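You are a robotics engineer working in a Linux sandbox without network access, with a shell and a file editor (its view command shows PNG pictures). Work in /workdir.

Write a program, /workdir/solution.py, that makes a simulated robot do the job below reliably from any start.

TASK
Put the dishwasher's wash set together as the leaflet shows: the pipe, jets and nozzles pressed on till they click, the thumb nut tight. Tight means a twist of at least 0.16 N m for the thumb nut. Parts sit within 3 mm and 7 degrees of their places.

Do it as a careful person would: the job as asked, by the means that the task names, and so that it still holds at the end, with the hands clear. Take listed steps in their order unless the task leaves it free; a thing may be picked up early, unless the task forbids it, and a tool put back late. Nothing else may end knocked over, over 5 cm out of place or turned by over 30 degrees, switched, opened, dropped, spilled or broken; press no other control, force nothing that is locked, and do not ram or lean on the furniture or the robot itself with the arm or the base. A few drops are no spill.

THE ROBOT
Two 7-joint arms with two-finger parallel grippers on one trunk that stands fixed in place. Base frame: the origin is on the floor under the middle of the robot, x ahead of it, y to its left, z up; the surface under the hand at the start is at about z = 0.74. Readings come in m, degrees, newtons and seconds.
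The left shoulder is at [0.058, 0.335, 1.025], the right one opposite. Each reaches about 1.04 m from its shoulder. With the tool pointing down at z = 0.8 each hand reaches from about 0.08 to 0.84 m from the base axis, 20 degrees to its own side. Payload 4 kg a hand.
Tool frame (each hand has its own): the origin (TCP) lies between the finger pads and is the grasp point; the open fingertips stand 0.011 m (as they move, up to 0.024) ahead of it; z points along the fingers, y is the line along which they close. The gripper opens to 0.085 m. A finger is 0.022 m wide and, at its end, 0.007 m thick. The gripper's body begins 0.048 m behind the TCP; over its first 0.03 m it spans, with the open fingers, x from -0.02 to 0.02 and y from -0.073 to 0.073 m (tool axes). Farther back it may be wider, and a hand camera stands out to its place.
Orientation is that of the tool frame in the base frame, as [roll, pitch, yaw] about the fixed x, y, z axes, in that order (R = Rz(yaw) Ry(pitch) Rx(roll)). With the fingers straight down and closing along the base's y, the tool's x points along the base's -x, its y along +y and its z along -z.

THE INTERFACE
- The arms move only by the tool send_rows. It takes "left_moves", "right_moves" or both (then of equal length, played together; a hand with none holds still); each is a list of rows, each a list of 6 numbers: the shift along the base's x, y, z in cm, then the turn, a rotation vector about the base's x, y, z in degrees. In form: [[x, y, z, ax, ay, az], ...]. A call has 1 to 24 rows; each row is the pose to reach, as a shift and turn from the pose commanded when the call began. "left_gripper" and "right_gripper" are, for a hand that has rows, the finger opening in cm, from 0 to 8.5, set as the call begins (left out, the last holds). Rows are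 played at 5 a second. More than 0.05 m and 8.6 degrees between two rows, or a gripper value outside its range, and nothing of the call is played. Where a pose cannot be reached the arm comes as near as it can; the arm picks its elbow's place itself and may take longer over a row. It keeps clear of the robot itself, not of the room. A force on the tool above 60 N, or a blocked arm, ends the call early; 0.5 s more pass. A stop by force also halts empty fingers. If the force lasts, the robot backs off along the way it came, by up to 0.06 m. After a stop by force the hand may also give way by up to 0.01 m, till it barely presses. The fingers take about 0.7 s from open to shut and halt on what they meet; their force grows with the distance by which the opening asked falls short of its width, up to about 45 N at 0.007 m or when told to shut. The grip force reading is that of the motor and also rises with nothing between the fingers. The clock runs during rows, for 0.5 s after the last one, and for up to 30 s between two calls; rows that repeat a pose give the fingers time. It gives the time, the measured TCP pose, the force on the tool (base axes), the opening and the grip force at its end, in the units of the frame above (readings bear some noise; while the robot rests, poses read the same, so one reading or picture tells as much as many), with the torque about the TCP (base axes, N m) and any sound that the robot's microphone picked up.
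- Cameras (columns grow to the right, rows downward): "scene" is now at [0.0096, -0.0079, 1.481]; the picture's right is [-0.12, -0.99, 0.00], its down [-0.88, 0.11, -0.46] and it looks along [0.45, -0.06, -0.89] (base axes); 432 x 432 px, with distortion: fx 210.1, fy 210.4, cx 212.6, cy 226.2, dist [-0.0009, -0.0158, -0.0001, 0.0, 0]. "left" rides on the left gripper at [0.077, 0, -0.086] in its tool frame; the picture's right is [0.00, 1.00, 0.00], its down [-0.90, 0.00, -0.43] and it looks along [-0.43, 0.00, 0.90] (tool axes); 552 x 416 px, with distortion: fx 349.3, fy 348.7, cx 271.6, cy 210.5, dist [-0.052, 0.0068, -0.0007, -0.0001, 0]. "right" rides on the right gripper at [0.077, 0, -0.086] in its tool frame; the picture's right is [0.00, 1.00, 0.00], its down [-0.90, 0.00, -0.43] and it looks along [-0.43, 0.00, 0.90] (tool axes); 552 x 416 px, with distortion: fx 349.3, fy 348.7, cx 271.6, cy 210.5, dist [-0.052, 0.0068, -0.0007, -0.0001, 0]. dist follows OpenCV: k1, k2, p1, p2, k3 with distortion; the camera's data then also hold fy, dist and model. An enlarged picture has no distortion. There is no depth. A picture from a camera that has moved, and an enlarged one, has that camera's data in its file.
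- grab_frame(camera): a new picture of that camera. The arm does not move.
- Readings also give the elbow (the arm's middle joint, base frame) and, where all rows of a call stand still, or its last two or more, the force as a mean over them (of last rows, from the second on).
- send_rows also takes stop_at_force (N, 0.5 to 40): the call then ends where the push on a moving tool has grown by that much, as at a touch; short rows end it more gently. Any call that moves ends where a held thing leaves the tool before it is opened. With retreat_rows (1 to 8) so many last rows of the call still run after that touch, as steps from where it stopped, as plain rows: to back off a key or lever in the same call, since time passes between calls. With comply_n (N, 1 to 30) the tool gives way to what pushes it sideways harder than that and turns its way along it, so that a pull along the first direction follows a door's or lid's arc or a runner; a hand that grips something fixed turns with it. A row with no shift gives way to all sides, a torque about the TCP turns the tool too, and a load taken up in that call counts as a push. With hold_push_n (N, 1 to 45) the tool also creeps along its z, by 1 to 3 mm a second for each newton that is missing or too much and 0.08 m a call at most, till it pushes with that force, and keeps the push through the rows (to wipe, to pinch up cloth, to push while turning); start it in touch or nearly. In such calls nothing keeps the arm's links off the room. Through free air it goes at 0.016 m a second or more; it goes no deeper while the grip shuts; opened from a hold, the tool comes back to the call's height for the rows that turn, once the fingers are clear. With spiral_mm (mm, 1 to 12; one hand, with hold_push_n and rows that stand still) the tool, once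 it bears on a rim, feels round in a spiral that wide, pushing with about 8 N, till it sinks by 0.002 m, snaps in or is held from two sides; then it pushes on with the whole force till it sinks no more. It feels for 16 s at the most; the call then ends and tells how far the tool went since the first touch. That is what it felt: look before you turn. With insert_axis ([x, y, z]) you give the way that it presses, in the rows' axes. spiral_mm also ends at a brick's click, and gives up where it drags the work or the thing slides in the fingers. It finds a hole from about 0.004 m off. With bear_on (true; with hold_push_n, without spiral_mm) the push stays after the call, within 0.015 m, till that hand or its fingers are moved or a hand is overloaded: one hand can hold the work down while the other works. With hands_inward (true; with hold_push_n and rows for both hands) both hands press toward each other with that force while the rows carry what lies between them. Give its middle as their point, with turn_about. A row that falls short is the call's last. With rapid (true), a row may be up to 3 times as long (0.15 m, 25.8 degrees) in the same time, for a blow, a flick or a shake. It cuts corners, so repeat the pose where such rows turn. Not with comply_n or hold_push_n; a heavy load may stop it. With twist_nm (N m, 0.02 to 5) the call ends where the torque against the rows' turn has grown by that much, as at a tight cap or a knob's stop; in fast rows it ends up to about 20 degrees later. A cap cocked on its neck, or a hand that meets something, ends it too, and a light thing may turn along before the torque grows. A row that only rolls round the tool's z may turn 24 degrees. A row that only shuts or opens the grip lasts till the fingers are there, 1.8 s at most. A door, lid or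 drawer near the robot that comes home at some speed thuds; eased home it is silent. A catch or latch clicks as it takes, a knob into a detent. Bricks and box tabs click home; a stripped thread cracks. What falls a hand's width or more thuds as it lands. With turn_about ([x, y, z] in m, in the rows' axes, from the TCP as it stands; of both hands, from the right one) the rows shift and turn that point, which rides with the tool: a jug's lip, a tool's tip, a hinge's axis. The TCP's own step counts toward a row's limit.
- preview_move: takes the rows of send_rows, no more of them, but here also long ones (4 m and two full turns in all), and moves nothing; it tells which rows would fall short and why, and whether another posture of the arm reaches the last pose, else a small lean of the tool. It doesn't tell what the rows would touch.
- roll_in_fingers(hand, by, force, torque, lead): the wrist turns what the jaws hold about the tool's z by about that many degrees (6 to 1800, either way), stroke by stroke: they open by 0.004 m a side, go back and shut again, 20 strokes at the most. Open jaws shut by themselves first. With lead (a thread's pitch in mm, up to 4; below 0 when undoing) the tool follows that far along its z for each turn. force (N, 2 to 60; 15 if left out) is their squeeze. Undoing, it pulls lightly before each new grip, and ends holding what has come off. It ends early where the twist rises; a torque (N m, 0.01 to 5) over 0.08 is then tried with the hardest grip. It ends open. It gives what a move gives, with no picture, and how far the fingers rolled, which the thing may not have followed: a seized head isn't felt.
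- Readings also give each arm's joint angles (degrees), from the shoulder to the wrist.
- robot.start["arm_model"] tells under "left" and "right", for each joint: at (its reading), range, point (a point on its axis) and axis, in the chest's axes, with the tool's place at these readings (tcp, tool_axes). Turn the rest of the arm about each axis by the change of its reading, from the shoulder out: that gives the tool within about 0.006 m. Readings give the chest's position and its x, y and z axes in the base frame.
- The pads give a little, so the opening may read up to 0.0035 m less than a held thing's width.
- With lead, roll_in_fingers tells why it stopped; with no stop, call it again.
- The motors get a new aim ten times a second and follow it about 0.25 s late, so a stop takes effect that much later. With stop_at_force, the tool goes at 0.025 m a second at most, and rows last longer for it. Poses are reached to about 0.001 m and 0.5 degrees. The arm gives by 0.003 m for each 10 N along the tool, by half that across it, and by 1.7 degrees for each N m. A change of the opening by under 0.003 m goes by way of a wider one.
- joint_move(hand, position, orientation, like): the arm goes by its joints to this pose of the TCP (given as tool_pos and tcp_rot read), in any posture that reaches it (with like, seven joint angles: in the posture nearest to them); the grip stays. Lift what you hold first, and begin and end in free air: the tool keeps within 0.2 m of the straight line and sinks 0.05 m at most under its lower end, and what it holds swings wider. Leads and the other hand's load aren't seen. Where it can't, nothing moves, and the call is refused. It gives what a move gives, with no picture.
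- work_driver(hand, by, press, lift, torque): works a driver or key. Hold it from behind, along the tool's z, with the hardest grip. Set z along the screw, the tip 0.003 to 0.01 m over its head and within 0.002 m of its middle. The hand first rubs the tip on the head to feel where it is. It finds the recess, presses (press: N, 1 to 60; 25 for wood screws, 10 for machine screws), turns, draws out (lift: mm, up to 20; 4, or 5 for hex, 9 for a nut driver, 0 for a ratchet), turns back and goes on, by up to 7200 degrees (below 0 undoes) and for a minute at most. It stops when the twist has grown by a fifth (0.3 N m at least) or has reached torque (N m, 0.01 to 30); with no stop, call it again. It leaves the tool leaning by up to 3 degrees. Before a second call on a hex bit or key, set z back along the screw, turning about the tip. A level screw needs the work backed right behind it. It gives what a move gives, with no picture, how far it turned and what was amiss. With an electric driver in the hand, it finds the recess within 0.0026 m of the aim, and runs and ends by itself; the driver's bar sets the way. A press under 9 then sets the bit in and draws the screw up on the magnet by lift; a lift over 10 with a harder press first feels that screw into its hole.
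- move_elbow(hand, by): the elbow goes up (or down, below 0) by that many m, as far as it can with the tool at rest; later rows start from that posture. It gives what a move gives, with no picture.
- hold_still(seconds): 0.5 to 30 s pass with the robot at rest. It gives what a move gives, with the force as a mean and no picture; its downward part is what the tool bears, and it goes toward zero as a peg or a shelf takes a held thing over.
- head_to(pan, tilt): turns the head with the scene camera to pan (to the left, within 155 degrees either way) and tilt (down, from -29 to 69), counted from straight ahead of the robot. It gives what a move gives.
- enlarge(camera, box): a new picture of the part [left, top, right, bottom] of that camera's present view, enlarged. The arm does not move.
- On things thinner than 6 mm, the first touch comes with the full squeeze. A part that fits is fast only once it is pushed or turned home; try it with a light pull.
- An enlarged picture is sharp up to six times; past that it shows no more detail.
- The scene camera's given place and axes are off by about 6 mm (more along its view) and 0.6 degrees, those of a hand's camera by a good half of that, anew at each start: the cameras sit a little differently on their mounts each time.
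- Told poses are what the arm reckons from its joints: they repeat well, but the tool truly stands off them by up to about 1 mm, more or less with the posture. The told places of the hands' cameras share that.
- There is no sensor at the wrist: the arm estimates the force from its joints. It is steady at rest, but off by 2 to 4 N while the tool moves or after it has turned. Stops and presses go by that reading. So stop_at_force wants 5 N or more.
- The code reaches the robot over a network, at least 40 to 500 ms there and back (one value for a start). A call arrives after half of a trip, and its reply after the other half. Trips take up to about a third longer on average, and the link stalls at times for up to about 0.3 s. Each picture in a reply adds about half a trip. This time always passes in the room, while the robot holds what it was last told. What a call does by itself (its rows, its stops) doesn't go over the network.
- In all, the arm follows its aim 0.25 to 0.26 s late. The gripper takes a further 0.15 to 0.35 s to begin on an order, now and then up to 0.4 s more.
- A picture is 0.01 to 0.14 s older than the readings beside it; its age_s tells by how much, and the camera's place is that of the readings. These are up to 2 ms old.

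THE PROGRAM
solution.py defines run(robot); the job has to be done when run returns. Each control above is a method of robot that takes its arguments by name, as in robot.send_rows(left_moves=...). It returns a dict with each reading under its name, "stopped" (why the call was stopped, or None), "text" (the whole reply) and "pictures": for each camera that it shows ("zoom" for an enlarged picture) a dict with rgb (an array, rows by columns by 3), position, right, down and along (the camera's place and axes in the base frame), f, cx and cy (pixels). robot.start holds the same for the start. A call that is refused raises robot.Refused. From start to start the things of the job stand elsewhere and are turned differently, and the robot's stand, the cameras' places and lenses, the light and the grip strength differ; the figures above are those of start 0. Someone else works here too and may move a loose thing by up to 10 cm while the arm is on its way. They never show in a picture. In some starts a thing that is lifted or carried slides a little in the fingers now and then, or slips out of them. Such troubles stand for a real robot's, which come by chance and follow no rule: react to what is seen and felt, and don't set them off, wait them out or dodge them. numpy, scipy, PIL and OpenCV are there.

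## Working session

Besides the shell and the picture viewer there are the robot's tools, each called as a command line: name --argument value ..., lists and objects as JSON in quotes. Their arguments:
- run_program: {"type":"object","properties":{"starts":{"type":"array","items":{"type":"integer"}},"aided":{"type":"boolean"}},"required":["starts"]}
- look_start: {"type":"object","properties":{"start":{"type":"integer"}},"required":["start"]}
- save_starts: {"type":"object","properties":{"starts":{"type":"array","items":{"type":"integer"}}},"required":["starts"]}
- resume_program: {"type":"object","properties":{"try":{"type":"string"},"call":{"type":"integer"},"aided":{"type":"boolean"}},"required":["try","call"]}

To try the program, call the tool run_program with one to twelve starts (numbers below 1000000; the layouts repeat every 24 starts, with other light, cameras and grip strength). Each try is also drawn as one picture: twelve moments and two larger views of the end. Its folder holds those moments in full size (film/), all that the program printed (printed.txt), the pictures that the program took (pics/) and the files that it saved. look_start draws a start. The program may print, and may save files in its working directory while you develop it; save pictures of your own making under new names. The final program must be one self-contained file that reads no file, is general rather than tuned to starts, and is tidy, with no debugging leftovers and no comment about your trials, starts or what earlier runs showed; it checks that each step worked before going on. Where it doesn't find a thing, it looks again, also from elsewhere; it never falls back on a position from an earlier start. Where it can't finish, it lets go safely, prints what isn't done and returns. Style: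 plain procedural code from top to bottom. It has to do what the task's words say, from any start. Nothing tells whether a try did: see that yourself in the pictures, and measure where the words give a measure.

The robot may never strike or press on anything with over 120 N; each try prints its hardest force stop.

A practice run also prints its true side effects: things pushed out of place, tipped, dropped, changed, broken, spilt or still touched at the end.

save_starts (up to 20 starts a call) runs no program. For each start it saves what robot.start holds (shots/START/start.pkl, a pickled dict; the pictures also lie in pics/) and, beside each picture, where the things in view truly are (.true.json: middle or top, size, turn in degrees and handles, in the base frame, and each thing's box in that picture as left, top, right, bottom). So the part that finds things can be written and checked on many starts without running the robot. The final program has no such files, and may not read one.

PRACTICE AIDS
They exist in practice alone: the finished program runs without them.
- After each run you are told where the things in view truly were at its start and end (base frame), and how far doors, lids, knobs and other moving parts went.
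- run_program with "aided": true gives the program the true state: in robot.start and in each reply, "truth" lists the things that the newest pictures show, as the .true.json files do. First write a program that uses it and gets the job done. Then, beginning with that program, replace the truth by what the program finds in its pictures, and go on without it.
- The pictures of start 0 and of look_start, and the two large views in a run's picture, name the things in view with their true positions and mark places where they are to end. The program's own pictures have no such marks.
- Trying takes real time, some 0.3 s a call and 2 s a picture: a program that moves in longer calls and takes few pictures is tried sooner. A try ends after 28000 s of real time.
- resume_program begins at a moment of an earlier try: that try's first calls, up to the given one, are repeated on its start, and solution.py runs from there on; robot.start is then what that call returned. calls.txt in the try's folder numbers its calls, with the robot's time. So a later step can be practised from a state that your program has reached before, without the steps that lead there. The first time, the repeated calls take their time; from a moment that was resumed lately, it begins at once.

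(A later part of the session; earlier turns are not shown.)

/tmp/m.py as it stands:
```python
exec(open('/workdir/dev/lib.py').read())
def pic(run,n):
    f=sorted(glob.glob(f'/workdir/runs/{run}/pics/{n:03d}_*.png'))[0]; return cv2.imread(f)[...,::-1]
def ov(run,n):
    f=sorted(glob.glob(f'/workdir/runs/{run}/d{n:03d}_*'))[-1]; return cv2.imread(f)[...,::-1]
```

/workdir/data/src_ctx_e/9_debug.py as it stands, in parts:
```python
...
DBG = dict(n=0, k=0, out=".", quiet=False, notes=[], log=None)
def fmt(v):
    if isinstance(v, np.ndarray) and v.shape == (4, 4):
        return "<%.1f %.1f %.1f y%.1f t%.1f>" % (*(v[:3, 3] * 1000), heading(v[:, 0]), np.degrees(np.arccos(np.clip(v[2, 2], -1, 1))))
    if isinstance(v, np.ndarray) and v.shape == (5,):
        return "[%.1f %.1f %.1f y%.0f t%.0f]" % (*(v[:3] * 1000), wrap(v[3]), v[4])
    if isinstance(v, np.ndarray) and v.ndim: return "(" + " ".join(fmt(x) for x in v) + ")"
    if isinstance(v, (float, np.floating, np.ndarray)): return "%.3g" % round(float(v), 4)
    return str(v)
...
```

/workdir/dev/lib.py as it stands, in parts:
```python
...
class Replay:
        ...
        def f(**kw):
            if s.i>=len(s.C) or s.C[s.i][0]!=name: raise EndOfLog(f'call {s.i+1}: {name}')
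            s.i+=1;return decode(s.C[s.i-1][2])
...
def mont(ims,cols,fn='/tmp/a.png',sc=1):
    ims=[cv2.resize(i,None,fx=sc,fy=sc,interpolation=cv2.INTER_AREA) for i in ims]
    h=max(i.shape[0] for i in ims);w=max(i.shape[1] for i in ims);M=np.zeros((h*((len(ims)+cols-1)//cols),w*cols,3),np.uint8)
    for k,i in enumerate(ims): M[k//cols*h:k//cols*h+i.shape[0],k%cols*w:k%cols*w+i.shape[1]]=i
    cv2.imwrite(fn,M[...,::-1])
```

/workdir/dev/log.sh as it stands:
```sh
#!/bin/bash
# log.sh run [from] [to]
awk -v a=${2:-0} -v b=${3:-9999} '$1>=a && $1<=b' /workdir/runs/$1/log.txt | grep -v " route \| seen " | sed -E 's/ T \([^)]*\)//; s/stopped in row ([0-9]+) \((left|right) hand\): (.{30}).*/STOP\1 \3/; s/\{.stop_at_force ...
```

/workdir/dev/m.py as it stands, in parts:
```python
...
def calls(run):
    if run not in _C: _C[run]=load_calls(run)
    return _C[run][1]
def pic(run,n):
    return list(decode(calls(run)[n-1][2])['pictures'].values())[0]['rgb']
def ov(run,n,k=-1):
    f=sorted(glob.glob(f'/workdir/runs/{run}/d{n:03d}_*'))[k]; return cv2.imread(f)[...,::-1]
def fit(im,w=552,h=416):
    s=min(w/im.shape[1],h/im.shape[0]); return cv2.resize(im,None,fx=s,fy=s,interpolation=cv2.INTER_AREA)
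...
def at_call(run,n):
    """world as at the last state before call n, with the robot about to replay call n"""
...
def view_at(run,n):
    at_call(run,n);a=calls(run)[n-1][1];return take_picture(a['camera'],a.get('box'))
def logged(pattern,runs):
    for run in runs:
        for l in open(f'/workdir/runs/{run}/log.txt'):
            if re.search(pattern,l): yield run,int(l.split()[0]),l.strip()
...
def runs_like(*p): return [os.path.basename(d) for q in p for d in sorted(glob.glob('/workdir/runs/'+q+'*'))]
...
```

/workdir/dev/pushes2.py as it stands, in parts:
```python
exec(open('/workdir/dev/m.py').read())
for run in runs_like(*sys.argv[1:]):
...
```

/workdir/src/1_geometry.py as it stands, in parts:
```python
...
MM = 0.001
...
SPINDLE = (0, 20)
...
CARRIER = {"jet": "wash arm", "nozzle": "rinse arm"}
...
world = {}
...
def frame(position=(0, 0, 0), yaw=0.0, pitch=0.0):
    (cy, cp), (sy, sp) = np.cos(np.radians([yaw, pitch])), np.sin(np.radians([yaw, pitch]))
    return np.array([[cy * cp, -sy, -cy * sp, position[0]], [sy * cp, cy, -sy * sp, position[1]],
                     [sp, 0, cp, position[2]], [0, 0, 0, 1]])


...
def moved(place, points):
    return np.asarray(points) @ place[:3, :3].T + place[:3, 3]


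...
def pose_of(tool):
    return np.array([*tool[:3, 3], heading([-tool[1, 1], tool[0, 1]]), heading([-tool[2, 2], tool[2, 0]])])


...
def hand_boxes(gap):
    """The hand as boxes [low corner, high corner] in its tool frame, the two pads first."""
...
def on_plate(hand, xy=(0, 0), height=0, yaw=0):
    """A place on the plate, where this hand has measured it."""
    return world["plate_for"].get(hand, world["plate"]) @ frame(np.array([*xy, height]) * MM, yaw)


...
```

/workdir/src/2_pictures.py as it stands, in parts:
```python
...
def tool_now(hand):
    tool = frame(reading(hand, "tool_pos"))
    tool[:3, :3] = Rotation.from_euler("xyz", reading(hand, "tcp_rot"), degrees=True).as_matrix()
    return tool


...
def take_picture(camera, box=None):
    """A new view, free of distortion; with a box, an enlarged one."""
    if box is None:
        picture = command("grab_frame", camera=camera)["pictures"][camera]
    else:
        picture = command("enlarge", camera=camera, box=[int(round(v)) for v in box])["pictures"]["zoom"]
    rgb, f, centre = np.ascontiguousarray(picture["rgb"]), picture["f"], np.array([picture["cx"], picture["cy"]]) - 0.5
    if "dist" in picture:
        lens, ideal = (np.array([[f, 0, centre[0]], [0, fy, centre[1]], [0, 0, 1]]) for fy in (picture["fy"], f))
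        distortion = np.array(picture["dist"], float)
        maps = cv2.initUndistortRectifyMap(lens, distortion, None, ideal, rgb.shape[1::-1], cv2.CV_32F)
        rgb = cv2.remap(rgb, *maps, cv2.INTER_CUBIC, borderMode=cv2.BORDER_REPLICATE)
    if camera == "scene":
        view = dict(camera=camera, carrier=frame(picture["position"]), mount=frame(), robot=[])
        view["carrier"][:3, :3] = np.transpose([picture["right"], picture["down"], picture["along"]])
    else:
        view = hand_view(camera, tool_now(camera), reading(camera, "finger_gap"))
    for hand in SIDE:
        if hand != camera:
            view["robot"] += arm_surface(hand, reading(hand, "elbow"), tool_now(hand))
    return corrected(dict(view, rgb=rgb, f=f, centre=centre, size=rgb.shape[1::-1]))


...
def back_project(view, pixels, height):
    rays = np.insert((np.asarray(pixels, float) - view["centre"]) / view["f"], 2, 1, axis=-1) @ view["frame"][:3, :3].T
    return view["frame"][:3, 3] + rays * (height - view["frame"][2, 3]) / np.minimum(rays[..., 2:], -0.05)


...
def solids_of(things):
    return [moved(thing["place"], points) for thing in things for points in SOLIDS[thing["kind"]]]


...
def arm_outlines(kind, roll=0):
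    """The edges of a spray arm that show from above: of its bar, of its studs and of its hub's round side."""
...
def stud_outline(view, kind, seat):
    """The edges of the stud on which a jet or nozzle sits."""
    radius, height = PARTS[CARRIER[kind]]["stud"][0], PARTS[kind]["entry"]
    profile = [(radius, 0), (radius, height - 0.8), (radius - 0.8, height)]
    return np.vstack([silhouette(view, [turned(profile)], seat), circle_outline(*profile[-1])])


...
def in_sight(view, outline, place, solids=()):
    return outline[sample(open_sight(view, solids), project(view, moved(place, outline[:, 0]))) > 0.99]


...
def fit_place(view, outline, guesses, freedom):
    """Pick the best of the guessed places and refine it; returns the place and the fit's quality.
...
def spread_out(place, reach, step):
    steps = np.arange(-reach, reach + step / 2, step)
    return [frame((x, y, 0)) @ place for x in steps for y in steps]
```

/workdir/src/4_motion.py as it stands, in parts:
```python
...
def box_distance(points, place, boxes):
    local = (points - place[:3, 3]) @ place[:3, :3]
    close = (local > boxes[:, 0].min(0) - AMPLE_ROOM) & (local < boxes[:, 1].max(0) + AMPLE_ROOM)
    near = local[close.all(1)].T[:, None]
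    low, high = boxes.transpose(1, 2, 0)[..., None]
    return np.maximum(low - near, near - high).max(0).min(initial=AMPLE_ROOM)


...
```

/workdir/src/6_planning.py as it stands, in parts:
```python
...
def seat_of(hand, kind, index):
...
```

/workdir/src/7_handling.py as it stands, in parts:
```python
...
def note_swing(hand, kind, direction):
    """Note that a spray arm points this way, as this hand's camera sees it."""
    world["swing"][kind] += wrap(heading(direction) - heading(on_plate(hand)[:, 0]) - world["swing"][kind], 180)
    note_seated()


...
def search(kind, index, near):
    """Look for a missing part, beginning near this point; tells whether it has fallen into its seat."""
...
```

View /workdir/runs/045_start119/film.png

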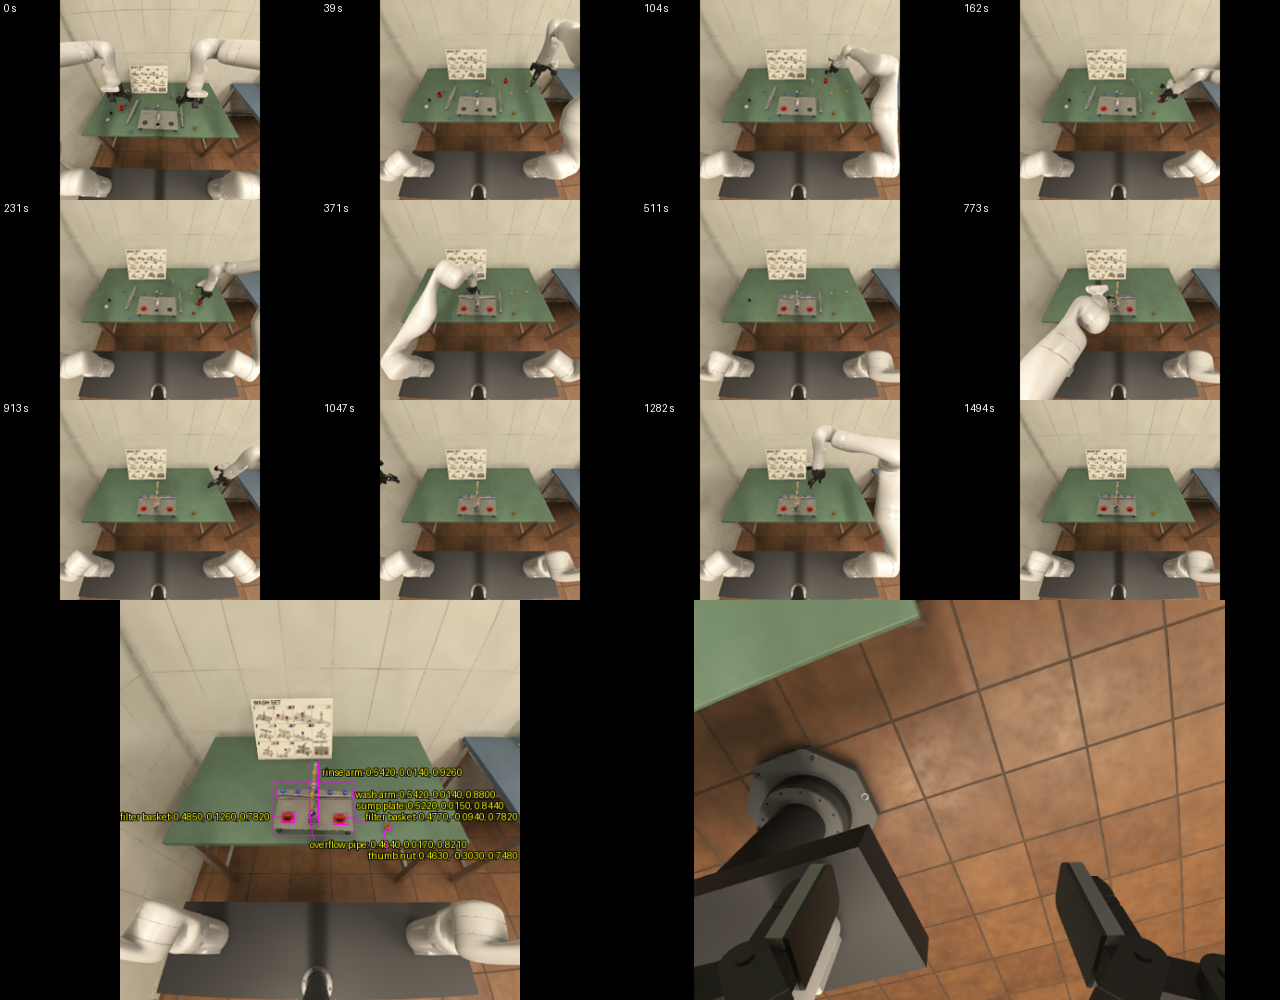

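```bash
cd /workdir && cat > /tmp/t.py <<'E'
exec(open('/workdir/dev/m.py').read())
r='045_start119';C=calls(r)
ns=[i+1 for i,c in enumerate(C) if 303<i+1<377 and c[0]=='grab_frame' and c[1]['camera']!='scene']
ims=[]
for n in ns:
    im=fit(pic(r,n),330,250).copy();cv2.putText(im,str(n),(3,14),0,.5,(255,255,255));ims.append(im)
mont(ims,5)
print(C[301][2]['text'][:600])
print([ (i+1,c[2].get('heard')) for i,c in enumerate(C) if c[2].get('heard') and i>290])
E
python /tmp/t.py; grep -n "route" runs/045_start119/log.txt | awk -F'[: ]' '$2>=300 && $2<=302'
```

```text
t: 668.5
left_tool_pos: [0.2677, 0.6409, 1.0305]
left_tcp_rot: [179.9, 0.2, -18.1]
left_wrist_force: [2.4, 0.9, -1.2]
left_torque: [-0.07, 0.54, 0.05]
left_finger_gap: 0.0853
left_finger_force: 0.1
left_joint angles: [-63.5, 10.8, -8.6, 97.6, 1.8, 71.9, 72.5]
left_elbow: [0.09, 0.4021, 1.4379]
right_tool_pos: [0.6365, 0.0069, 0.9916]
right_tcp_rot: [-179.7, -19.9, -3.8]
right_wrist_force: [1.3, -0.5, 1.3]
right_torque: [0.07, 0.13, -0.02]
right_finger_gap: 0.0
right_finger_force: 24.1
right_joint angles: [16.4, 48.1, -47.2, 59.4, 50.9, 74.6, -62.8]
right_elbow: [0.36, -0.2499, 1.3091]
right jo
[(302, 'thud')]
298:301 663 route right 16 cost 47.2 room 23.7 strain 0 z 0.894 to [637.1 7.0 991.8 y-4 t20]
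```

View /tmp/a.png

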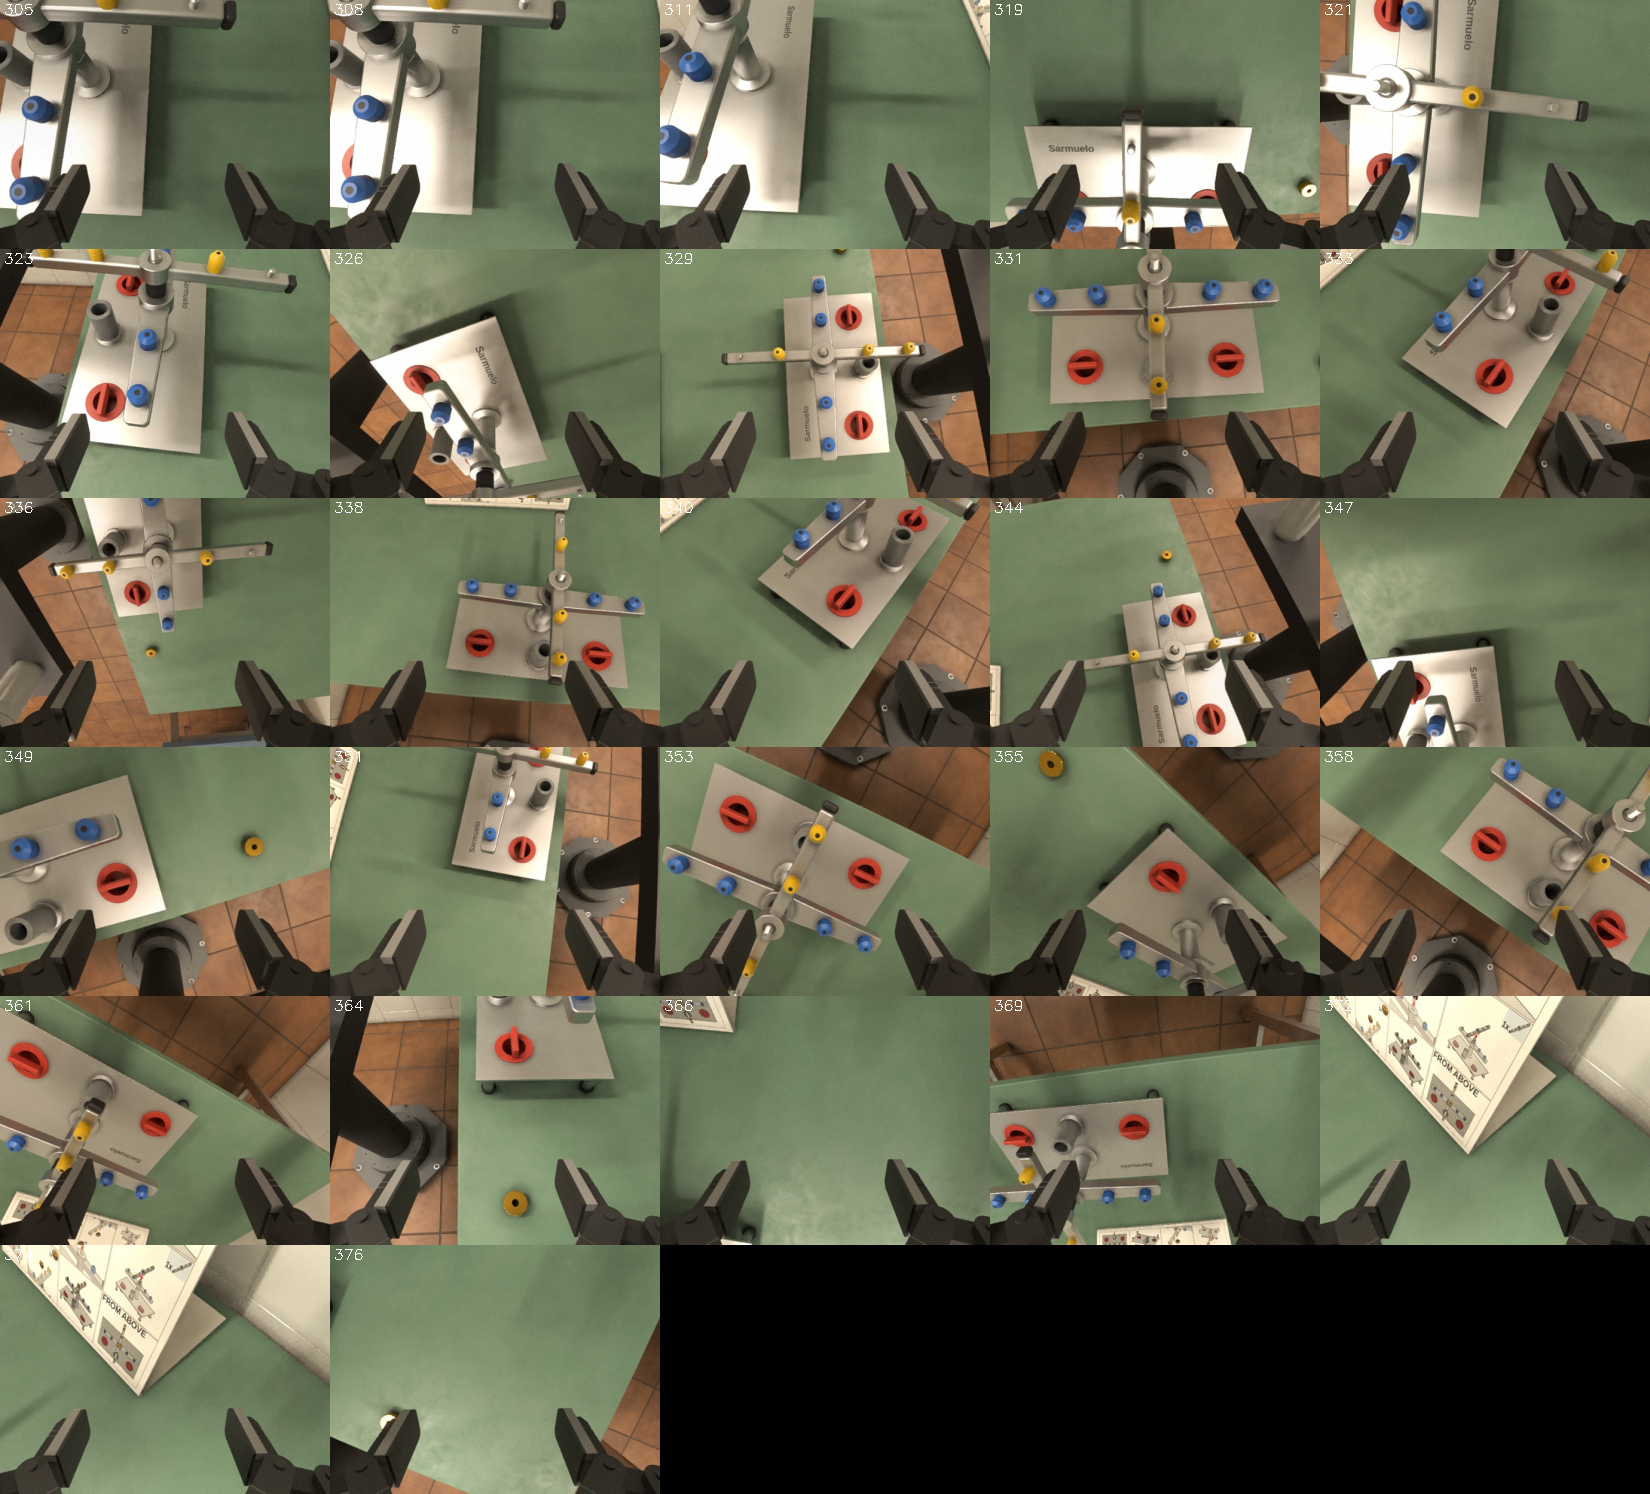

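```bash
cd /workdir && awk '/=====.*nozzle., 3/{p=1} /=====.*nut/{p=0} p' runs/045_start116/log.txt | grep -E "pushed|stud|held|plan|=====|seated|INSP|swing" | cut -c1-120; cat > /tmp/t.py <<'E'
exec(open('/workdir/dev/m.py').read())
r='045_start116'
ns=[n for _,n,l in logged(r' stud ',[r])][7:]
print(ns)
ims=[]
for n in ns[:3]+ns[-1:]:
    ims+= [fit(pic(r,n),440,330),fit(ov(r,n),440,330)]
mont(ims,4)
E
python /tmp/t.py
```

```text
222 406 ===== ('nozzle', 3)
222 406 plan right seat 2.64 0.014 [688.6 -538.4 768.6 y45 t44] [811.8 45.3 958.6 y17 t44] 0 
230 422 held nozzle (0.174 -0.0029 -0.916) 0.392 0.973
231 422 stud 96 <-1.8 -10.4 0.0 y0.0 t0.0> 0.333
233 424 swing rinse arm 160 <0.2 0.1 0.2 y0.1 t0.0> 0.912
235 427 held nozzle (0.0585 0.0325 -1.09) 0.247 0.96
236 427 stud 96 <0.6 0.0 0.0 y-0.0 t0.0> 0.865
237 431 pushed (-0.833 2.49 -8.32) drop 0 None
240 434 held nozzle (-0.165 0.0047 0.0885) 1.09 0.987
241 434 stud 96 <-1.8 -10.5 0.0 y0.0 t0.0> 0.354
243 436 swing rinse arm 159 <0.1 -0.1 0.1 y0.0 t0.0> 0.893
245 439 held nozzle (0.0181 0.0192 -0.496) 0.121 1
246 439 stud 96 <-2.7 -11.0 0.0 y0.0 t0.0> 0.333
247 443 pushed (-0.294 2 -8.71) drop 0 None
250 446 held nozzle (-0.92 0.0113 1.74) 4.75 0.973
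251 446 stud 96 <1.3 -10.6 0.0 y0.0 t0.0> 0.25
253 450 swing rinse arm 159 <0.2 -0.1 0.1 y0.1 t0.0> 0.887
255 452 held nozzle (0.0944 -0.0302 -0.203) -0.284 0.986
256 452 stud 96 <1.8 -11.6 0.0 y-0.0 t0.0> 0.385
257 457 pushed (0.812 2.12 -7.24) drop 0 None
260 459 held nozzle (0.698 0.0946 -1.48) -2.57 0.987
261 459 stud 96 <1.0 -11.7 0.0 y-0.0 t0.0> 0.302
263 462 swing rinse arm 159 <0.0 -0.1 0.1 y-0.1 t0.0> 0.899
267 473 plan right seat 3.14 0.014 [688.6 -538.4 768.6 y45 t44] [811.8 45.7 958.6 y17 t44] 0 
275 486 held nozzle (0.0435 0.0451 -1.36) 0.633 0.987
276 486 stud 96 <-0.0 0.1 0.0 y0.0 t0.0> 0.802
277 490 pushed (-0.191 2.11 -8.17) drop 0 None
280 493 held nozzle (-0.351 -0.0471 0.584) 1.93 1
281 493 stud 96 <-2.0 -11.2 0.0 y-0.0 t0.0> 0.354
283 495 swing rinse arm 170 <0.5 0.3 0.3 y-0.2 t0.0> 0.876
285 498 held nozzle (-0.0116 0.0153 -0.298) 0.171 0.987
286 498 stud 96 <-2.5 -10.7 0.0 y-0.0 t0.0> 0.312
287 502 pushed (0.134 2.24 -8.11) drop 0 None
290 504 held nozzle (0.327 0.0845 -0.823) -1.24 0.987
291 504 stud 96 <-1.0 -10.9 0.0 y-0.0 t0.0> 0.229
293 507 swing rinse arm 165 <0.1 0.1 0.2 y-0.1 t0.0> 0.879
295 509 held nozzle (0.0145 0.006 -0.38) 0.0448 0.987
296 509 stud 96 <-1.8 -10.5 0.0 y-0.0 t0.0> 0.271
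297 514 pushed (1.04 2.39 -5.64) drop 0 None
300 516 held nozzle (-0.331 -0.0346 1.12) 1.41 0.986
301 516 stud 96 <-1.5 -8.0 0.0 y-0.0 t0.0> 0.26
303 519 swing rinse arm 164 <-0.2 0.3 0.2 y1.5 t0.0> 0.878
305 521 held nozzle (0.051 0.0176 -0.6) 0.13 0.987
306 521 stud 96 <-0.6 -11.3 0.0 y-0.0 t0.0> 0.167
307 525 pushed (-0.464 1.57 -8.03) drop 0 None
313 538 plan right relay 2.87 0.014 [695.6 -531.4 767.9 y90 t0] [479.8 81.8 767.7 y150 t0] 0 
324 572 plan left seat 2.41 0.014 [481.6 88.8 769.4 y-105 t36] [814.2 52.5 959.6 y-12 t36] 0 
334 602 held nozzle (-0.24 -0.185 -0.558) -0.0398 1
335 602 stud 96 <1.2 -0.3 0.0 y-0.0 t0.0> 0.906
336 607 pushed (-0.733 -1.4 -7.36) drop 0 snap
340 610 seated nozzle <-2.4 -23.3 6.0 y-12.0 t0.0> 0
[231, 236, 241, 246, 251, 256, 261, 276, 281, 286, 291, 296, 301, 306, 335]
```

View /tmp/a.png

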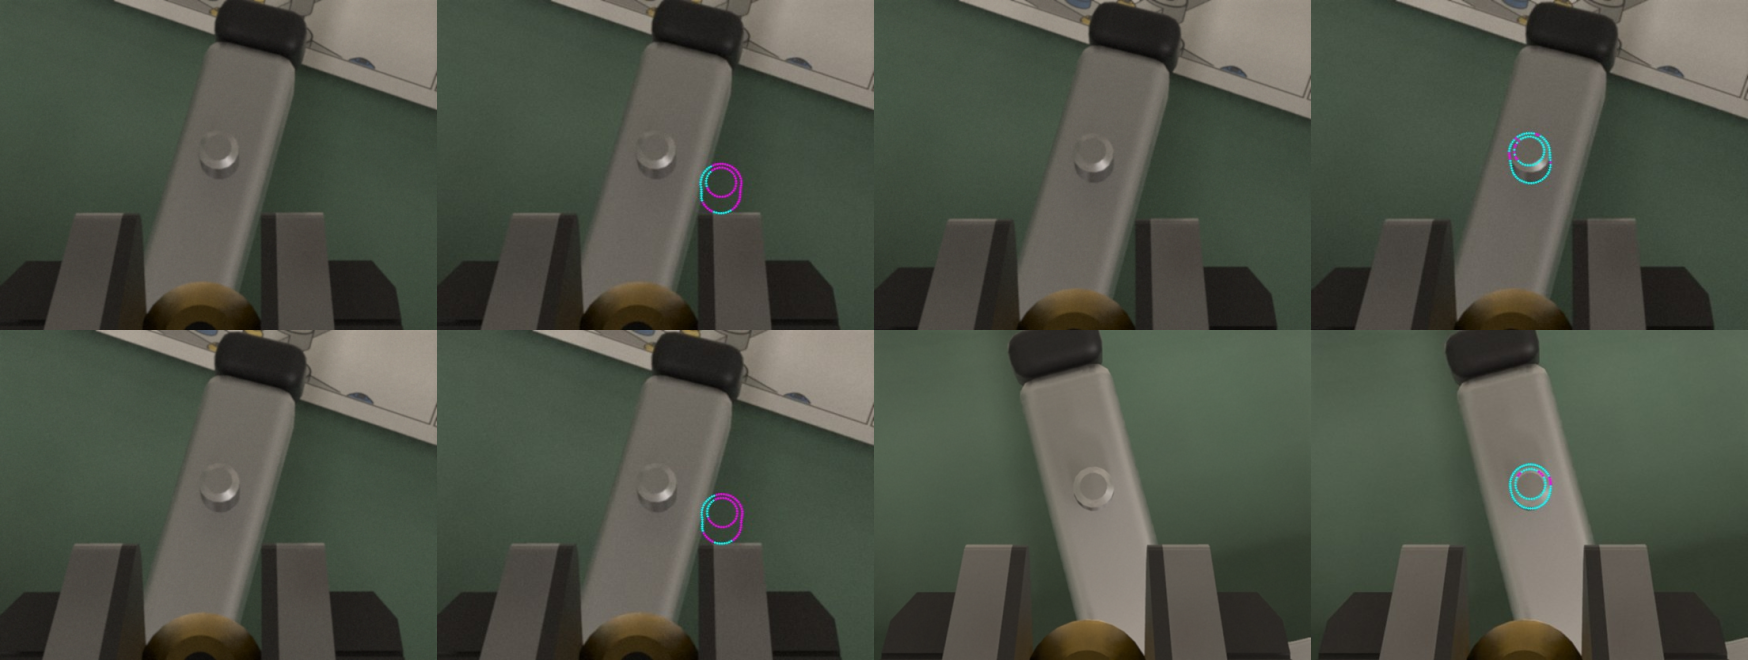

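```bash
cd /workdir && bash dev/log.sh 045_start116 237 237; bash dev/log.sh 045_start116 277 277;  grep "^237 .*>\|^247 .*>\|^336 .*>" runs/045_start116/log.txt | cut -c1-200; cat > /tmp/t.py <<'E'
exec(open('/workdir/dev/m.py').read())
r='045_start116'
for n,h in [(237,'right'),(247,'right'),(297,'right'),(336,'left')]:
    at_call(r,n);tool=tool_now(h);print(n,fmt(pose_of(tool)))
    B=hand_boxes(.014)
    for t in world['things']:
        for i,s in enumerate(solids_of([t])):
            d=[box_distance(s,tool,B[k:k+1]) for k in range(len(B))]
            if min(d)<.015: print('  ',t['kind'],i,'box',np.argmin(d),round(min(d)*1000,1))
print(calls(r)[236][2]['text'][-500:])
E
python /tmp/t.py
```

```text
237 431    >  f14 [811.9 47.6 951.6 y17 t45] F (-4.2 -2.2 9.4) gap 13.9
237 431 pushed (-0.833 2.49 -8.32) drop 0 None
277 490    >  f13 [811.9 47.3 951.3 y17 t46] F (-1.4 -2.1 10.6) gap 13.9
277 490 pushed (-0.191 2.11 -8.17) drop 0 None
237 431    >  {'stop_at_force': 14} [811.9 47.6 951.6 y17 t45] F (-4.2 -2.2 9.4) T (0.19 0.16 0.33) gap 13.9
247 443    >  {'stop_at_force': 16} [812.0 47.0 951.4 y17 t47] F (-2.7 -0.1 9.3) T (0.15 0 0.18) gap 13.9
336 607    >  {'stop_at_force': 13} [816.2 50.9 953.3 y-12 t37] F (0.2 -2.6 4.6) T (0.23 -0.02 -0.05) gap 13.7 heard: snap stopped in row 5 (left hand): the force on the tool changed by as much as was
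237 [811.9 47.6 951.6 y17 t45]
   plate 3 box 16 10.3
   rinse arm 1 box 1 -1.5
   rinse arm 5 box 1 1.8
   nozzle 0 box 6 10.8
247 [812.0 47.0 951.4 y17 t47]
   plate 3 box 16 8.4
   rinse arm 1 box 1 -1.8
   rinse arm 5 box 1 2.3
   nozzle 0 box 6 9.9
297 [812.8 46.8 954.6 y17 t47]
   plate 3 box 16 11.0
   rinse arm 1 box 1 -0.1
   rinse arm 5 box 1 2.7
   nozzle 0 box 6 12.6
336 [816.2 50.9 953.3 y-12 t37]
   rinse arm 1 box 1 -1.5
   rinse arm 5 box 1 2.5
t_tool_pos: [0.8119, 0.0476, 0.9516]
right_tcp_rot: [-179.8, -45.1, 16.7]
right_wrist_force: [-4.2, -2.2, 9.4]
right_torque: [0.19, 0.16, 0.33]
right_finger_gap: 0.0139
right_finger_force: 27.8
right_joint angles: [37.5, 52.8, 17.9, 59.1, -8.0, 25.3, -9.6]
right_elbow: [0.3299, -0.13, 1.2779]
right joints allow a turn about the tool's z of: [200.0, -230.0]
chest position: [-0.0005, 0.0001, 1.0246]
chest axes: [[1.0, 0.0, 0.0004], [0.0, 1.0, 0.0], [-0.0004, 0.0, 1.0]]
head pan, tilt: [-3.2, 53.9]
```

```bash
cd /workdir && cat > /tmp/t.py <<'E'
exec(open('/workdir/dev/m.py').read())
r='045_start116'
c=calls(r)[236];print(np.round(c[1]['right_moves'],2));print([l for l in c[2]['text'].split('\n') if not l.startswith(('left','right_','chest'))],c[2]['stopped'])
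for n in (235,237,238,239): print(n,calls(r)[n-1][2].get('t'),calls(r)[n-1][2].get('right_tool_pos'),calls(r)[n-1][2].get('right_wrist_force'))
# all pushes of clicking parts: stopped or not, force at end
for run in runs_like('037','044','045'):
    L=open(f'runs/{run}/log.txt').read().split('\n');step=''
    for a,b in zip(L,L[1:]):
        if '=====' in a: step=a.split('=====')[1]
        if ' pushed ' in b and re.search('jet|nozzle|pipe',step) and 'stopped' not in a: print(run,step,re.search(r't\S+\] F \([^)]*\)',a)[0],b.split('pushed')[1])
E
python /tmp/t.py
```

```text
[[ 1.66  0.48 -0.8   0.03 -0.11 -0.01]
 [ 3.33  0.96 -1.6   0.06 -0.21 -0.02]
 [ 3.33  0.96 -1.6   0.06 -0.21 -0.02]
 [ 3.33  0.96 -3.35  0.06 -0.21 -0.02]
 [ 3.33  0.96 -5.1   0.06 -0.21 -0.02]]
['t: 431.0', "right joints allow a turn about the tool's z of: [200.0, -230.0]", 'head pan, tilt: [-3.2, 53.9]'] None
235 None None None
237 431.0 [0.8119, 0.0476, 0.9516] [-4.2, -2.2, 9.4]
238 432.3 [0.8124, 0.0456, 0.9908] [0.2, -1.3, 0.4]
239 433.7 [0.7795, 0.0359, 0.9922] [1.3, -2.4, 0.2]
037_start104  ('nozzle', 2) t-1] F (-2.6 -0.6 13.2)  (-1.24 1.89 -10.7) drop 0 snap
044_start108  ('nozzle', 3) t37] F (-5.1 1.3 7.3)  (-0.845 1.52 -10.4) drop 0 snap
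044_start112  ('nozzle', 2) t-0] F (-0.3 -0.2 0.6)  (-0.0299 0.566 -20.2) drop 0 None
044_start113  ('nozzle', 2) t-0] F (0.1 0.6 1.6)  (0.0546 0.105 -20.1) drop 0 None
044_start113  ('nozzle', 3) t-1] F (-0.6 -3 12.6)  (1.29 -1.3 -13) drop 0 snap
045_start115  ('nozzle', 3) t28] F (-2.7 0.2 4.9)  (0.0901 0.0482 -17.2) drop 0 None
045_start115  ('nozzle', 3) t33] F (-2.3 -3 9.6)  (-0.27 1.53 -10.9) drop 0 snap
045_start116  ('jet', 3) t29] F (-0.4 2.7 11.6)  (2.16 -0.273 -6.48) drop 0 snap
045_start116  ('nozzle', 3) t45] F (-4.2 -2.2 9.4)  (-0.833 2.49 -8.32) drop 0 None
045_start116  ('nozzle', 3) t47] F (-2.7 -0.1 9.3)  (-0.294 2 -8.71) drop 0 None
045_start116  ('nozzle', 3) t51] F (-1.4 0.1 12)  (0.812 2.12 -7.24) drop 0 None
045_start116  ('nozzle', 3) t46] F (-1.4 -2.1 10.6)  (-0.191 2.11 -8.17) drop 0 None
045_start116  ('nozzle', 3) t48] F (-1.3 -1.1 11.3)  (0.134 2.24 -8.11) drop 0 None
045_start116  ('nozzle', 3) t47] F (-1.9 0.6 11.8)  (1.04 2.39 -5.64) drop 0 None
045_start116  ('nozzle', 3) t48] F (-3.6 -1.5 8.4)  (-0.464 1.57 -8.03) drop 0 None
```

```bash
cd /workdir && cat > /tmp/t.py <<'E'
exec(open('/workdir/dev/m.py').read())
def find(view,kind,seat,arm,held):
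    stud=in_sight(view,stud_outline(view,kind,seat),seat,held)
    rails=in_sight(view,moved(np.linalg.inv(seat)@arm,arm_outlines(CARRIER[kind])[0]),seat,held)
    shifts=[seat@frame((0,y*MM,0)) for y in np.arange(-14,14.1,0.4)]
    near,qq=fit_place(view,rails,shifts,[0,0.001,0,0,0,0])
    place,q=fit_place(view,stud,spread_out(near,0.002,0.0004),[0.001,0.001,0,0,0,0])
    return place,q,near,qq,len(rails)
n0=0
for r in runs_like('028','037','044','045'):
  step=None;swing=None
  for l in open(f'runs/{r}/log.txt'):
    if '=====' in l: step=l.split('=====')[1].strip()
    if m:=re.search(r' stud \d+ <(\S+) (\S+) .*> (\S+)',l):
        n=int(l.split()[0]);kind,index=eval(step);view=view_at(r,n);hand=view['camera']
        # the swing as the program had it: the close-up is centred on the seat
        p=back_project(view,np.array(view['size'])/2,seat_of(hand,kind,index)[2,3]);note_swing(hand,CARRIER[kind],p-on_plate(hand,SPINDLE)[:3,3])
        seat=seat_of(hand,kind,index);DBG['quiet']=True
        place,q,near,qq,k=find(view,kind,seat,seat_of(hand,CARRIER[kind],0),[])
        d=(np.linalg.inv(seat)@place)[:2,3]*1000;old=np.array([float(m[1]),float(m[2])]);oq=float(m[3]);n0+=1
        if oq<.7 or q<.7 or abs(d[0]-old[0])>.25 or abs(d[1]-old[1])>.6 or abs((np.linalg.inv(near)@place)[1,3])>.0012: print(r,n,kind,'old',old,oq,'new',d.round(1),round(q,2),'rails',k,round(qq,2),round((np.linalg.inv(near)@place)[1,3]*1000,1))
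print(n0)
E
python /tmp/t.py
```

```text
028_start76 244 nozzle old [-0.1  0.4] 1.0 new [-0.1  0.2] 1.0 rails 28 0.43 1.3
028_start76 266 nozzle old [1.  0.8] 0.99 new [1.  0.8] 0.99 rails 32 0.81 2.1
028_start79 217 nozzle old [-1.1 12.4] 0.958 new [1.9 1.7] 0.59 rails 34 0.35 -1.0
028_start79 223 nozzle old [-0.1  9.2] 0.938 new [-0.1  9.1] 0.94 rails 33 0.48 -2.0
028_start79 262 nozzle old [ 0.9 -1.4] 0.99 new [ 0.8 -1.3] 0.99 rails 29 0.93 1.6
028_start79 268 nozzle old [ -1.5 -14. ] 0.0 new [1.  7.6] 0.98 rails 28 0.75 1.4
028_start79 273 nozzle old [  0.9 -11.1] 0.812 new [ 0.8 -0.4] 1.0 rails 31 0.74 1.4
028_start79 304 nozzle old [ 0.6 -0. ] 0.99 new [ 0.6 -0.1] 0.99 rails 30 0.93 1.6
028_start79 310 nozzle old [0.8 4.2] 0.448 new [-1.6 14.9] 0.41 rails 30 0.27 0.4
028_start79 377 nozzle old [-0.3  9.6] 0.0833 new [-1.7  3.1] 0.01 rails 33 0.15 -0.7
028_start79 382 nozzle old [-1.6  6.2] 0.344 new [-0.4  0.9] 0.78 rails 36 1.0 -0.7
028_start96 219 nozzle old [ 1.6 -0.9] 0.969 new [ 1.6 -0.9] 0.97 rails 46 0.91 2.3
028_start97 212 nozzle old [-0.8 12. ] 0.979 new [-0.7 11.8] 0.98 rails 33 0.45 -1.9
028_start97 242 nozzle old [0.9 0.7] 0.927 new [ 2.2 -8.4] 0.27 rails 32 0.53 3.1
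028_start97 265 nozzle old [-1.9 14.4] 0.917 new [-1.9 14.6] 0.92 rails 30 0.43 1.4
028_start97 271 nozzle old [  1.4 -13.7] 0.135 new [  1.3 -13.6] 0.16 rails 31 0.19 -2.4
028_start97 282 nozzle old [ -0.5 -13.5] 0.542 new [ 1.7 -5.5] 0.01 rails 29 0.28 -1.9
028_start98 265 nozzle old [ 0.6 -4.2] 0.281 new [ -0.6 -12.3] 0.38 rails 31 0.52 1.8
028_start98 276 nozzle old [ 0.5 -0.3] 0.427 new [ 1.4 12.2] 0.02 rails 27 0.3 -0.5
028_start98 281 nozzle old [1.  1.1] 1.0 new [1. 1.] 1.0 rails 26 0.65 2.3
028_start99 109 jet old [-1.5  5.3] 0.562 new [-0.7  0.7] 0.86 rails 28 0.82 -0.2
028_start99 114 jet old [-1.4  4.3] 0.552 new [-0.4 -0.2] 0.86 rails 28 0.86 -0.4
028_start99 131 jet old [0.1 0.2] 0.948 new [0.1 0.3] 0.96 rails 29 0.72 -1.2
028_start99 147 jet old [-0.  -0.4] 0.781 new [-0.  -0.5] 0.78 rails 29 0.59 -1.5
037_start101 214 nozzle old [-0.2  0.2] 0.99 new [-0.2  0.4] 1.0 rails 39 0.59 1.5
037_start102 107 jet old [-0.1 -0.2] 0.896 new [-0.1 -0.4] 0.9 rails 31 0.84 -1.4
037_start104 161 jet old [1.  0.8] 0.927 new [1.  0.7] 0.85 rails 27 0.52 3.9
037_start104 201 nozzle old [-1.7  4.2] 0.458 new [-1.6 -1.6] 0.42 rails 40 0.95 -2.0
037_start104 206 nozzle old [-1.4  4.2] 0.479 new [-1.   0.2] 0.83 rails 40 0.95 0.1
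037_start105 230 nozzle old [-0.2  2.1] 0.854 new [-0.2  1.8] 0.85 rails 28 0.64 -2.1
037_start105 268 nozzle old [ 0.2 10.6] 0.542 new [-2.5 -1.1] 0.54 rails 32 0.94 -2.0
037_start105 273 nozzle old [-0.5 10.6] 0.531 new [-3.  -1.1] 0.55 rails 32 0.88 -2.0
037_start106 134 jet old [0.8 1. ] 0.948 new [0.8 1. ] 0.95 rails 32 0.78 1.4
044_start108 225 nozzle old [0.6 1. ] 0.99 new [0.6 0.9] 0.99 rails 29 0.48 2.0
044_start108 230 nozzle old [ 1.4 -2.1] 1.0 new [ 1.4 -2.2] 1.0 rails 28 0.5 2.0
044_start108 244 nozzle old [1.1 1.3] 0.917 new [0.8 1.1] 0.96 rails 29 0.76 0.3
044_start109 117 jet old [-0.4  3.4] 0.552 new [-0.3  0.2] 0.88 rails 26 0.96 -0.3
044_start109 122 jet old [-0.1  4.4] 0.688 new [-0.1  0.9] 0.82 rails 23 0.87 -0.4
044_start109 253 nozzle old [1.1 0.1] 0.792 new [ 1.4 -0.2] 0.96 rails 24 0.88 -0.6
044_start112 226 nozzle old [-2.5 -6.5] 0.396 new [-0.1 11.5] 0.02 rails 30 0.2 -2.2
044_start112 283 nozzle old [-1.2 -6.6] 0.885 new [-1.3 -6.6] 0.89 rails 29 0.72 -1.3
044_start113 188 nozzle old [ 0.4 -0.6] 0.99 new [ 0.4 -0.7] 0.99 rails 37 0.84 1.6
044_start113 202 nozzle old [ 0.8 -0.2] 0.979 new [ 0.8 -0.5] 0.98 rails 38 0.66 2.2
044_start113 216 nozzle old [ 0.3 -0.7] 0.979 new [ 0.4 -0.9] 0.98 rails 29 0.93 1.4
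044_start113 221 nozzle old [ 0.5 14. ] 0.0 new [ -1.9 -12.9] 0.0 rails 29 0.07 1.3
044_start113 231 nozzle old [0.5 4.5] 0.979 new [0.4 4.4] 0.98 rails 32 0.62 1.7
045_start115 246 nozzle old [ 1.  13.2] 0.312 new [ 1.2 13.1] 0.32 rails 23 0.35 2.5
045_start116 104 jet old [0.6 0.7] 0.917 new [0.7 0.4] 0.93 rails 32 0.78 -1.4
045_start116 231 nozzle old [ -1.8 -10.4] 0.333 new [0.8 0.1] 0.81 rails 26 0.92 0.5
045_start116 241 nozzle old [ -1.8 -10.5] 0.354 new [ 0.3 -0.1] 0.84 rails 26 0.81 0.7
045_start116 246 nozzle old [ -2.7 -11. ] 0.333 new [ 0.1 -0.4] 0.79 rails 26 1.0 1.0
045_start116 251 nozzle old [  1.3 -10.6] 0.25 new [ 0.5 -0.1] 0.85 rails 26 0.81 0.7
045_start116 256 nozzle old [  1.8 -11.6] 0.385 new [-3.  -3.1] 0.45 rails 26 0.73 -2.1
045_start116 261 nozzle old [  1.  -11.7] 0.302 new [-0.3 -3.3] 0.35 rails 26 0.81 -2.3
045_start116 281 nozzle old [ -2.  -11.2] 0.354 new [ 0.5 -0.6] 0.74 rails 25 0.8 0.8
045_start116 286 nozzle old [ -2.5 -10.7] 0.312 new [0.5 0.2] 0.79 rails 26 0.88 0.6
045_start116 291 nozzle old [ -1.  -10.9] 0.229 new [2.  0.7] 0.4 rails 26 0.92 1.1
045_start116 296 nozzle old [ -1.8 -10.5] 0.271 new [ 0.2 -0. ] 0.89 rails 26 0.81 0.7
045_start116 301 nozzle old [-1.5 -8. ] 0.26 new [-0.3  2.8] 0.79 rails 26 0.77 0.7
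045_start116 306 nozzle old [ -0.6 -11.3] 0.167 new [1.8 0.3] 0.35 rails 26 0.92 1.6
266
```

```bash
cd /workdir && cat > /tmp/t.py <<'E'
exec(open('/workdir/dev/m.py').read())
def find(view,kind,seat,ys,xs):
    stud=in_sight(view,stud_outline(view,kind,seat),seat,[])
    fits=[fit_place(view,stud,spread_out(seat@frame((x*MM,y*MM,0)),0.0012,0.0004),[0.001,0.001,0,0,0,0]) for y in ys for x in xs]
    return max(fits,key=lambda f:f[1])
n0=0;T=0
for r in runs_like('028','037','044','045'):
  step=None;swing=None
  for l in open(f'runs/{r}/log.txt'):
    if '=====' in l: step=l.split('=====')[1].strip()
    if m:=re.search(r' stud \d+ <(\S+) (\S+) .*> (\S+)',l):
        n=int(l.split()[0]);kind,index=eval(step);view=view_at(r,n);hand=view['camera']
        p=back_project(view,np.array(view['size'])/2,seat_of(hand,kind,index)[2,3]);note_swing(hand,CARRIER[kind],p-on_plate(hand,SPINDLE)[:3,3])
        seat=seat_of(hand,kind,index);DBG['quiet']=True;dbg_fit=lambda *a:0
        t=time.time();place,q=find(view,kind,seat,range(-14,15,2),[0]);T+=time.time()-t
        d=(np.linalg.inv(seat)@place)[:2,3]*1000;old=np.array([float(m[1]),float(m[2])]);oq=float(m[3]);n0+=1
        if oq<.7 or q<.7 or abs(d[0]-old[0])>.25 or abs(d[1]-old[1])>.6: print(r[:3],r[9:],n,kind[:3],old,round(oq,2),'new',d.round(1),round(q,2))
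print(n0,T/n0)
E
python /tmp/t.py
```

```text
028 79 268 noz [ -1.5 -14. ] 0.0 new [1.  7.6] 0.99
028 79 273 noz [  0.9 -11.1] 0.81 new [ 0.8 -0.4] 1.0
028 79 310 noz [0.8 4.2] 0.45 new [ 0.3 10.4] 0.55
028 79 377 noz [-0.3  9.6] 0.08 new [ 0.9 12.3] 0.17
028 79 382 noz [-1.6  6.2] 0.34 new [-0.3  0.9] 0.79
028 97 271 noz [  1.4 -13.7] 0.14 new [  0.8 -13.5] 0.15
028 97 282 noz [ -0.5 -13.5] 0.54 new [ -0.5 -13.2] 0.58
028 98 265 noz [ 0.6 -4.2] 0.28 new [  0.9 -10.1] 0.54
028 98 276 noz [ 0.5 -0.3] 0.43 new [-0.   2.3] 0.49
028 99 109 jet [-1.5  5.3] 0.56 new [-0.7  0.7] 0.89
028 99 114 jet [-1.4  4.3] 0.55 new [-0.4 -0.2] 0.85
028 99 237 noz [0.5 0.3] 0.76 new [0.1 0. ] 0.92
028 99 276 noz [-0.1 -5.6] 0.8 new [-0.5 -5.3] 0.95
037 104 201 noz [-1.7  4.2] 0.46 new [-1.1  0.5] 0.77
037 104 206 noz [-1.4  4.2] 0.48 new [-1.   0.2] 0.82
037 105 268 noz [ 0.2 10.6] 0.54 new [-2.6 -1.2] 0.55
037 105 273 noz [-0.5 10.6] 0.53 new [-2.8 -1.2] 0.55
037 107 155 jet [-0.1  1.2] 0.78 new [-0.5  1.5] 0.82
044 108 244 noz [1.1 1.3] 0.92 new [0.8 1.1] 0.95
044 109 117 jet [-0.4  3.4] 0.55 new [-0.3  0.2] 0.85
044 109 122 jet [-0.1  4.4] 0.69 new [-0.   0.9] 0.84
044 112 226 noz [-2.5 -6.5] 0.4 new [ -0.9 -15.8] 0.44
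044 113 221 noz [ 0.5 14. ] 0.0 new [  0.6 -12.4] 0.0
045 115 246 noz [ 1.  13.2] 0.31 new [ 1.2 13.1] 0.32
045 116 203 noz [0.5 0.3] 0.76 new [ 0.2 -0.1] 0.82
045 116 231 noz [ -1.8 -10.4] 0.33 new [0.8 0.1] 0.84
045 116 241 noz [ -1.8 -10.5] 0.35 new [ 0.4 -0.2] 0.91
045 116 246 noz [ -2.7 -11. ] 0.33 new [ 0.1 -0.4] 0.79
045 116 251 noz [  1.3 -10.6] 0.25 new [ 0.5 -0.2] 0.86
045 116 256 noz [  1.8 -11.6] 0.39 new [-0.3 -0.6] 0.49
045 116 261 noz [  1.  -11.7] 0.3 new [ 0.1 -0.6] 0.84
045 116 281 noz [ -2.  -11.2] 0.35 new [ 0.4 -0.6] 0.86
045 116 286 noz [ -2.5 -10.7] 0.31 new [0.4 0.1] 0.82
045 116 291 noz [ -1.  -10.9] 0.23 new [0.2 0. ] 0.79
045 116 296 noz [ -1.8 -10.5] 0.27 new [ 0.3 -0.1] 0.91
045 116 301 noz [-1.5 -8. ] 0.26 new [-0.3  2.8] 0.79
045 116 306 noz [ -0.6 -11.3] 0.17 new [-0.1 -0.3] 0.77
045 116 335 noz [ 1.2 -0.3] 0.91 new [ 0.9 -0.3] 0.94
266 0.783900869520087
```

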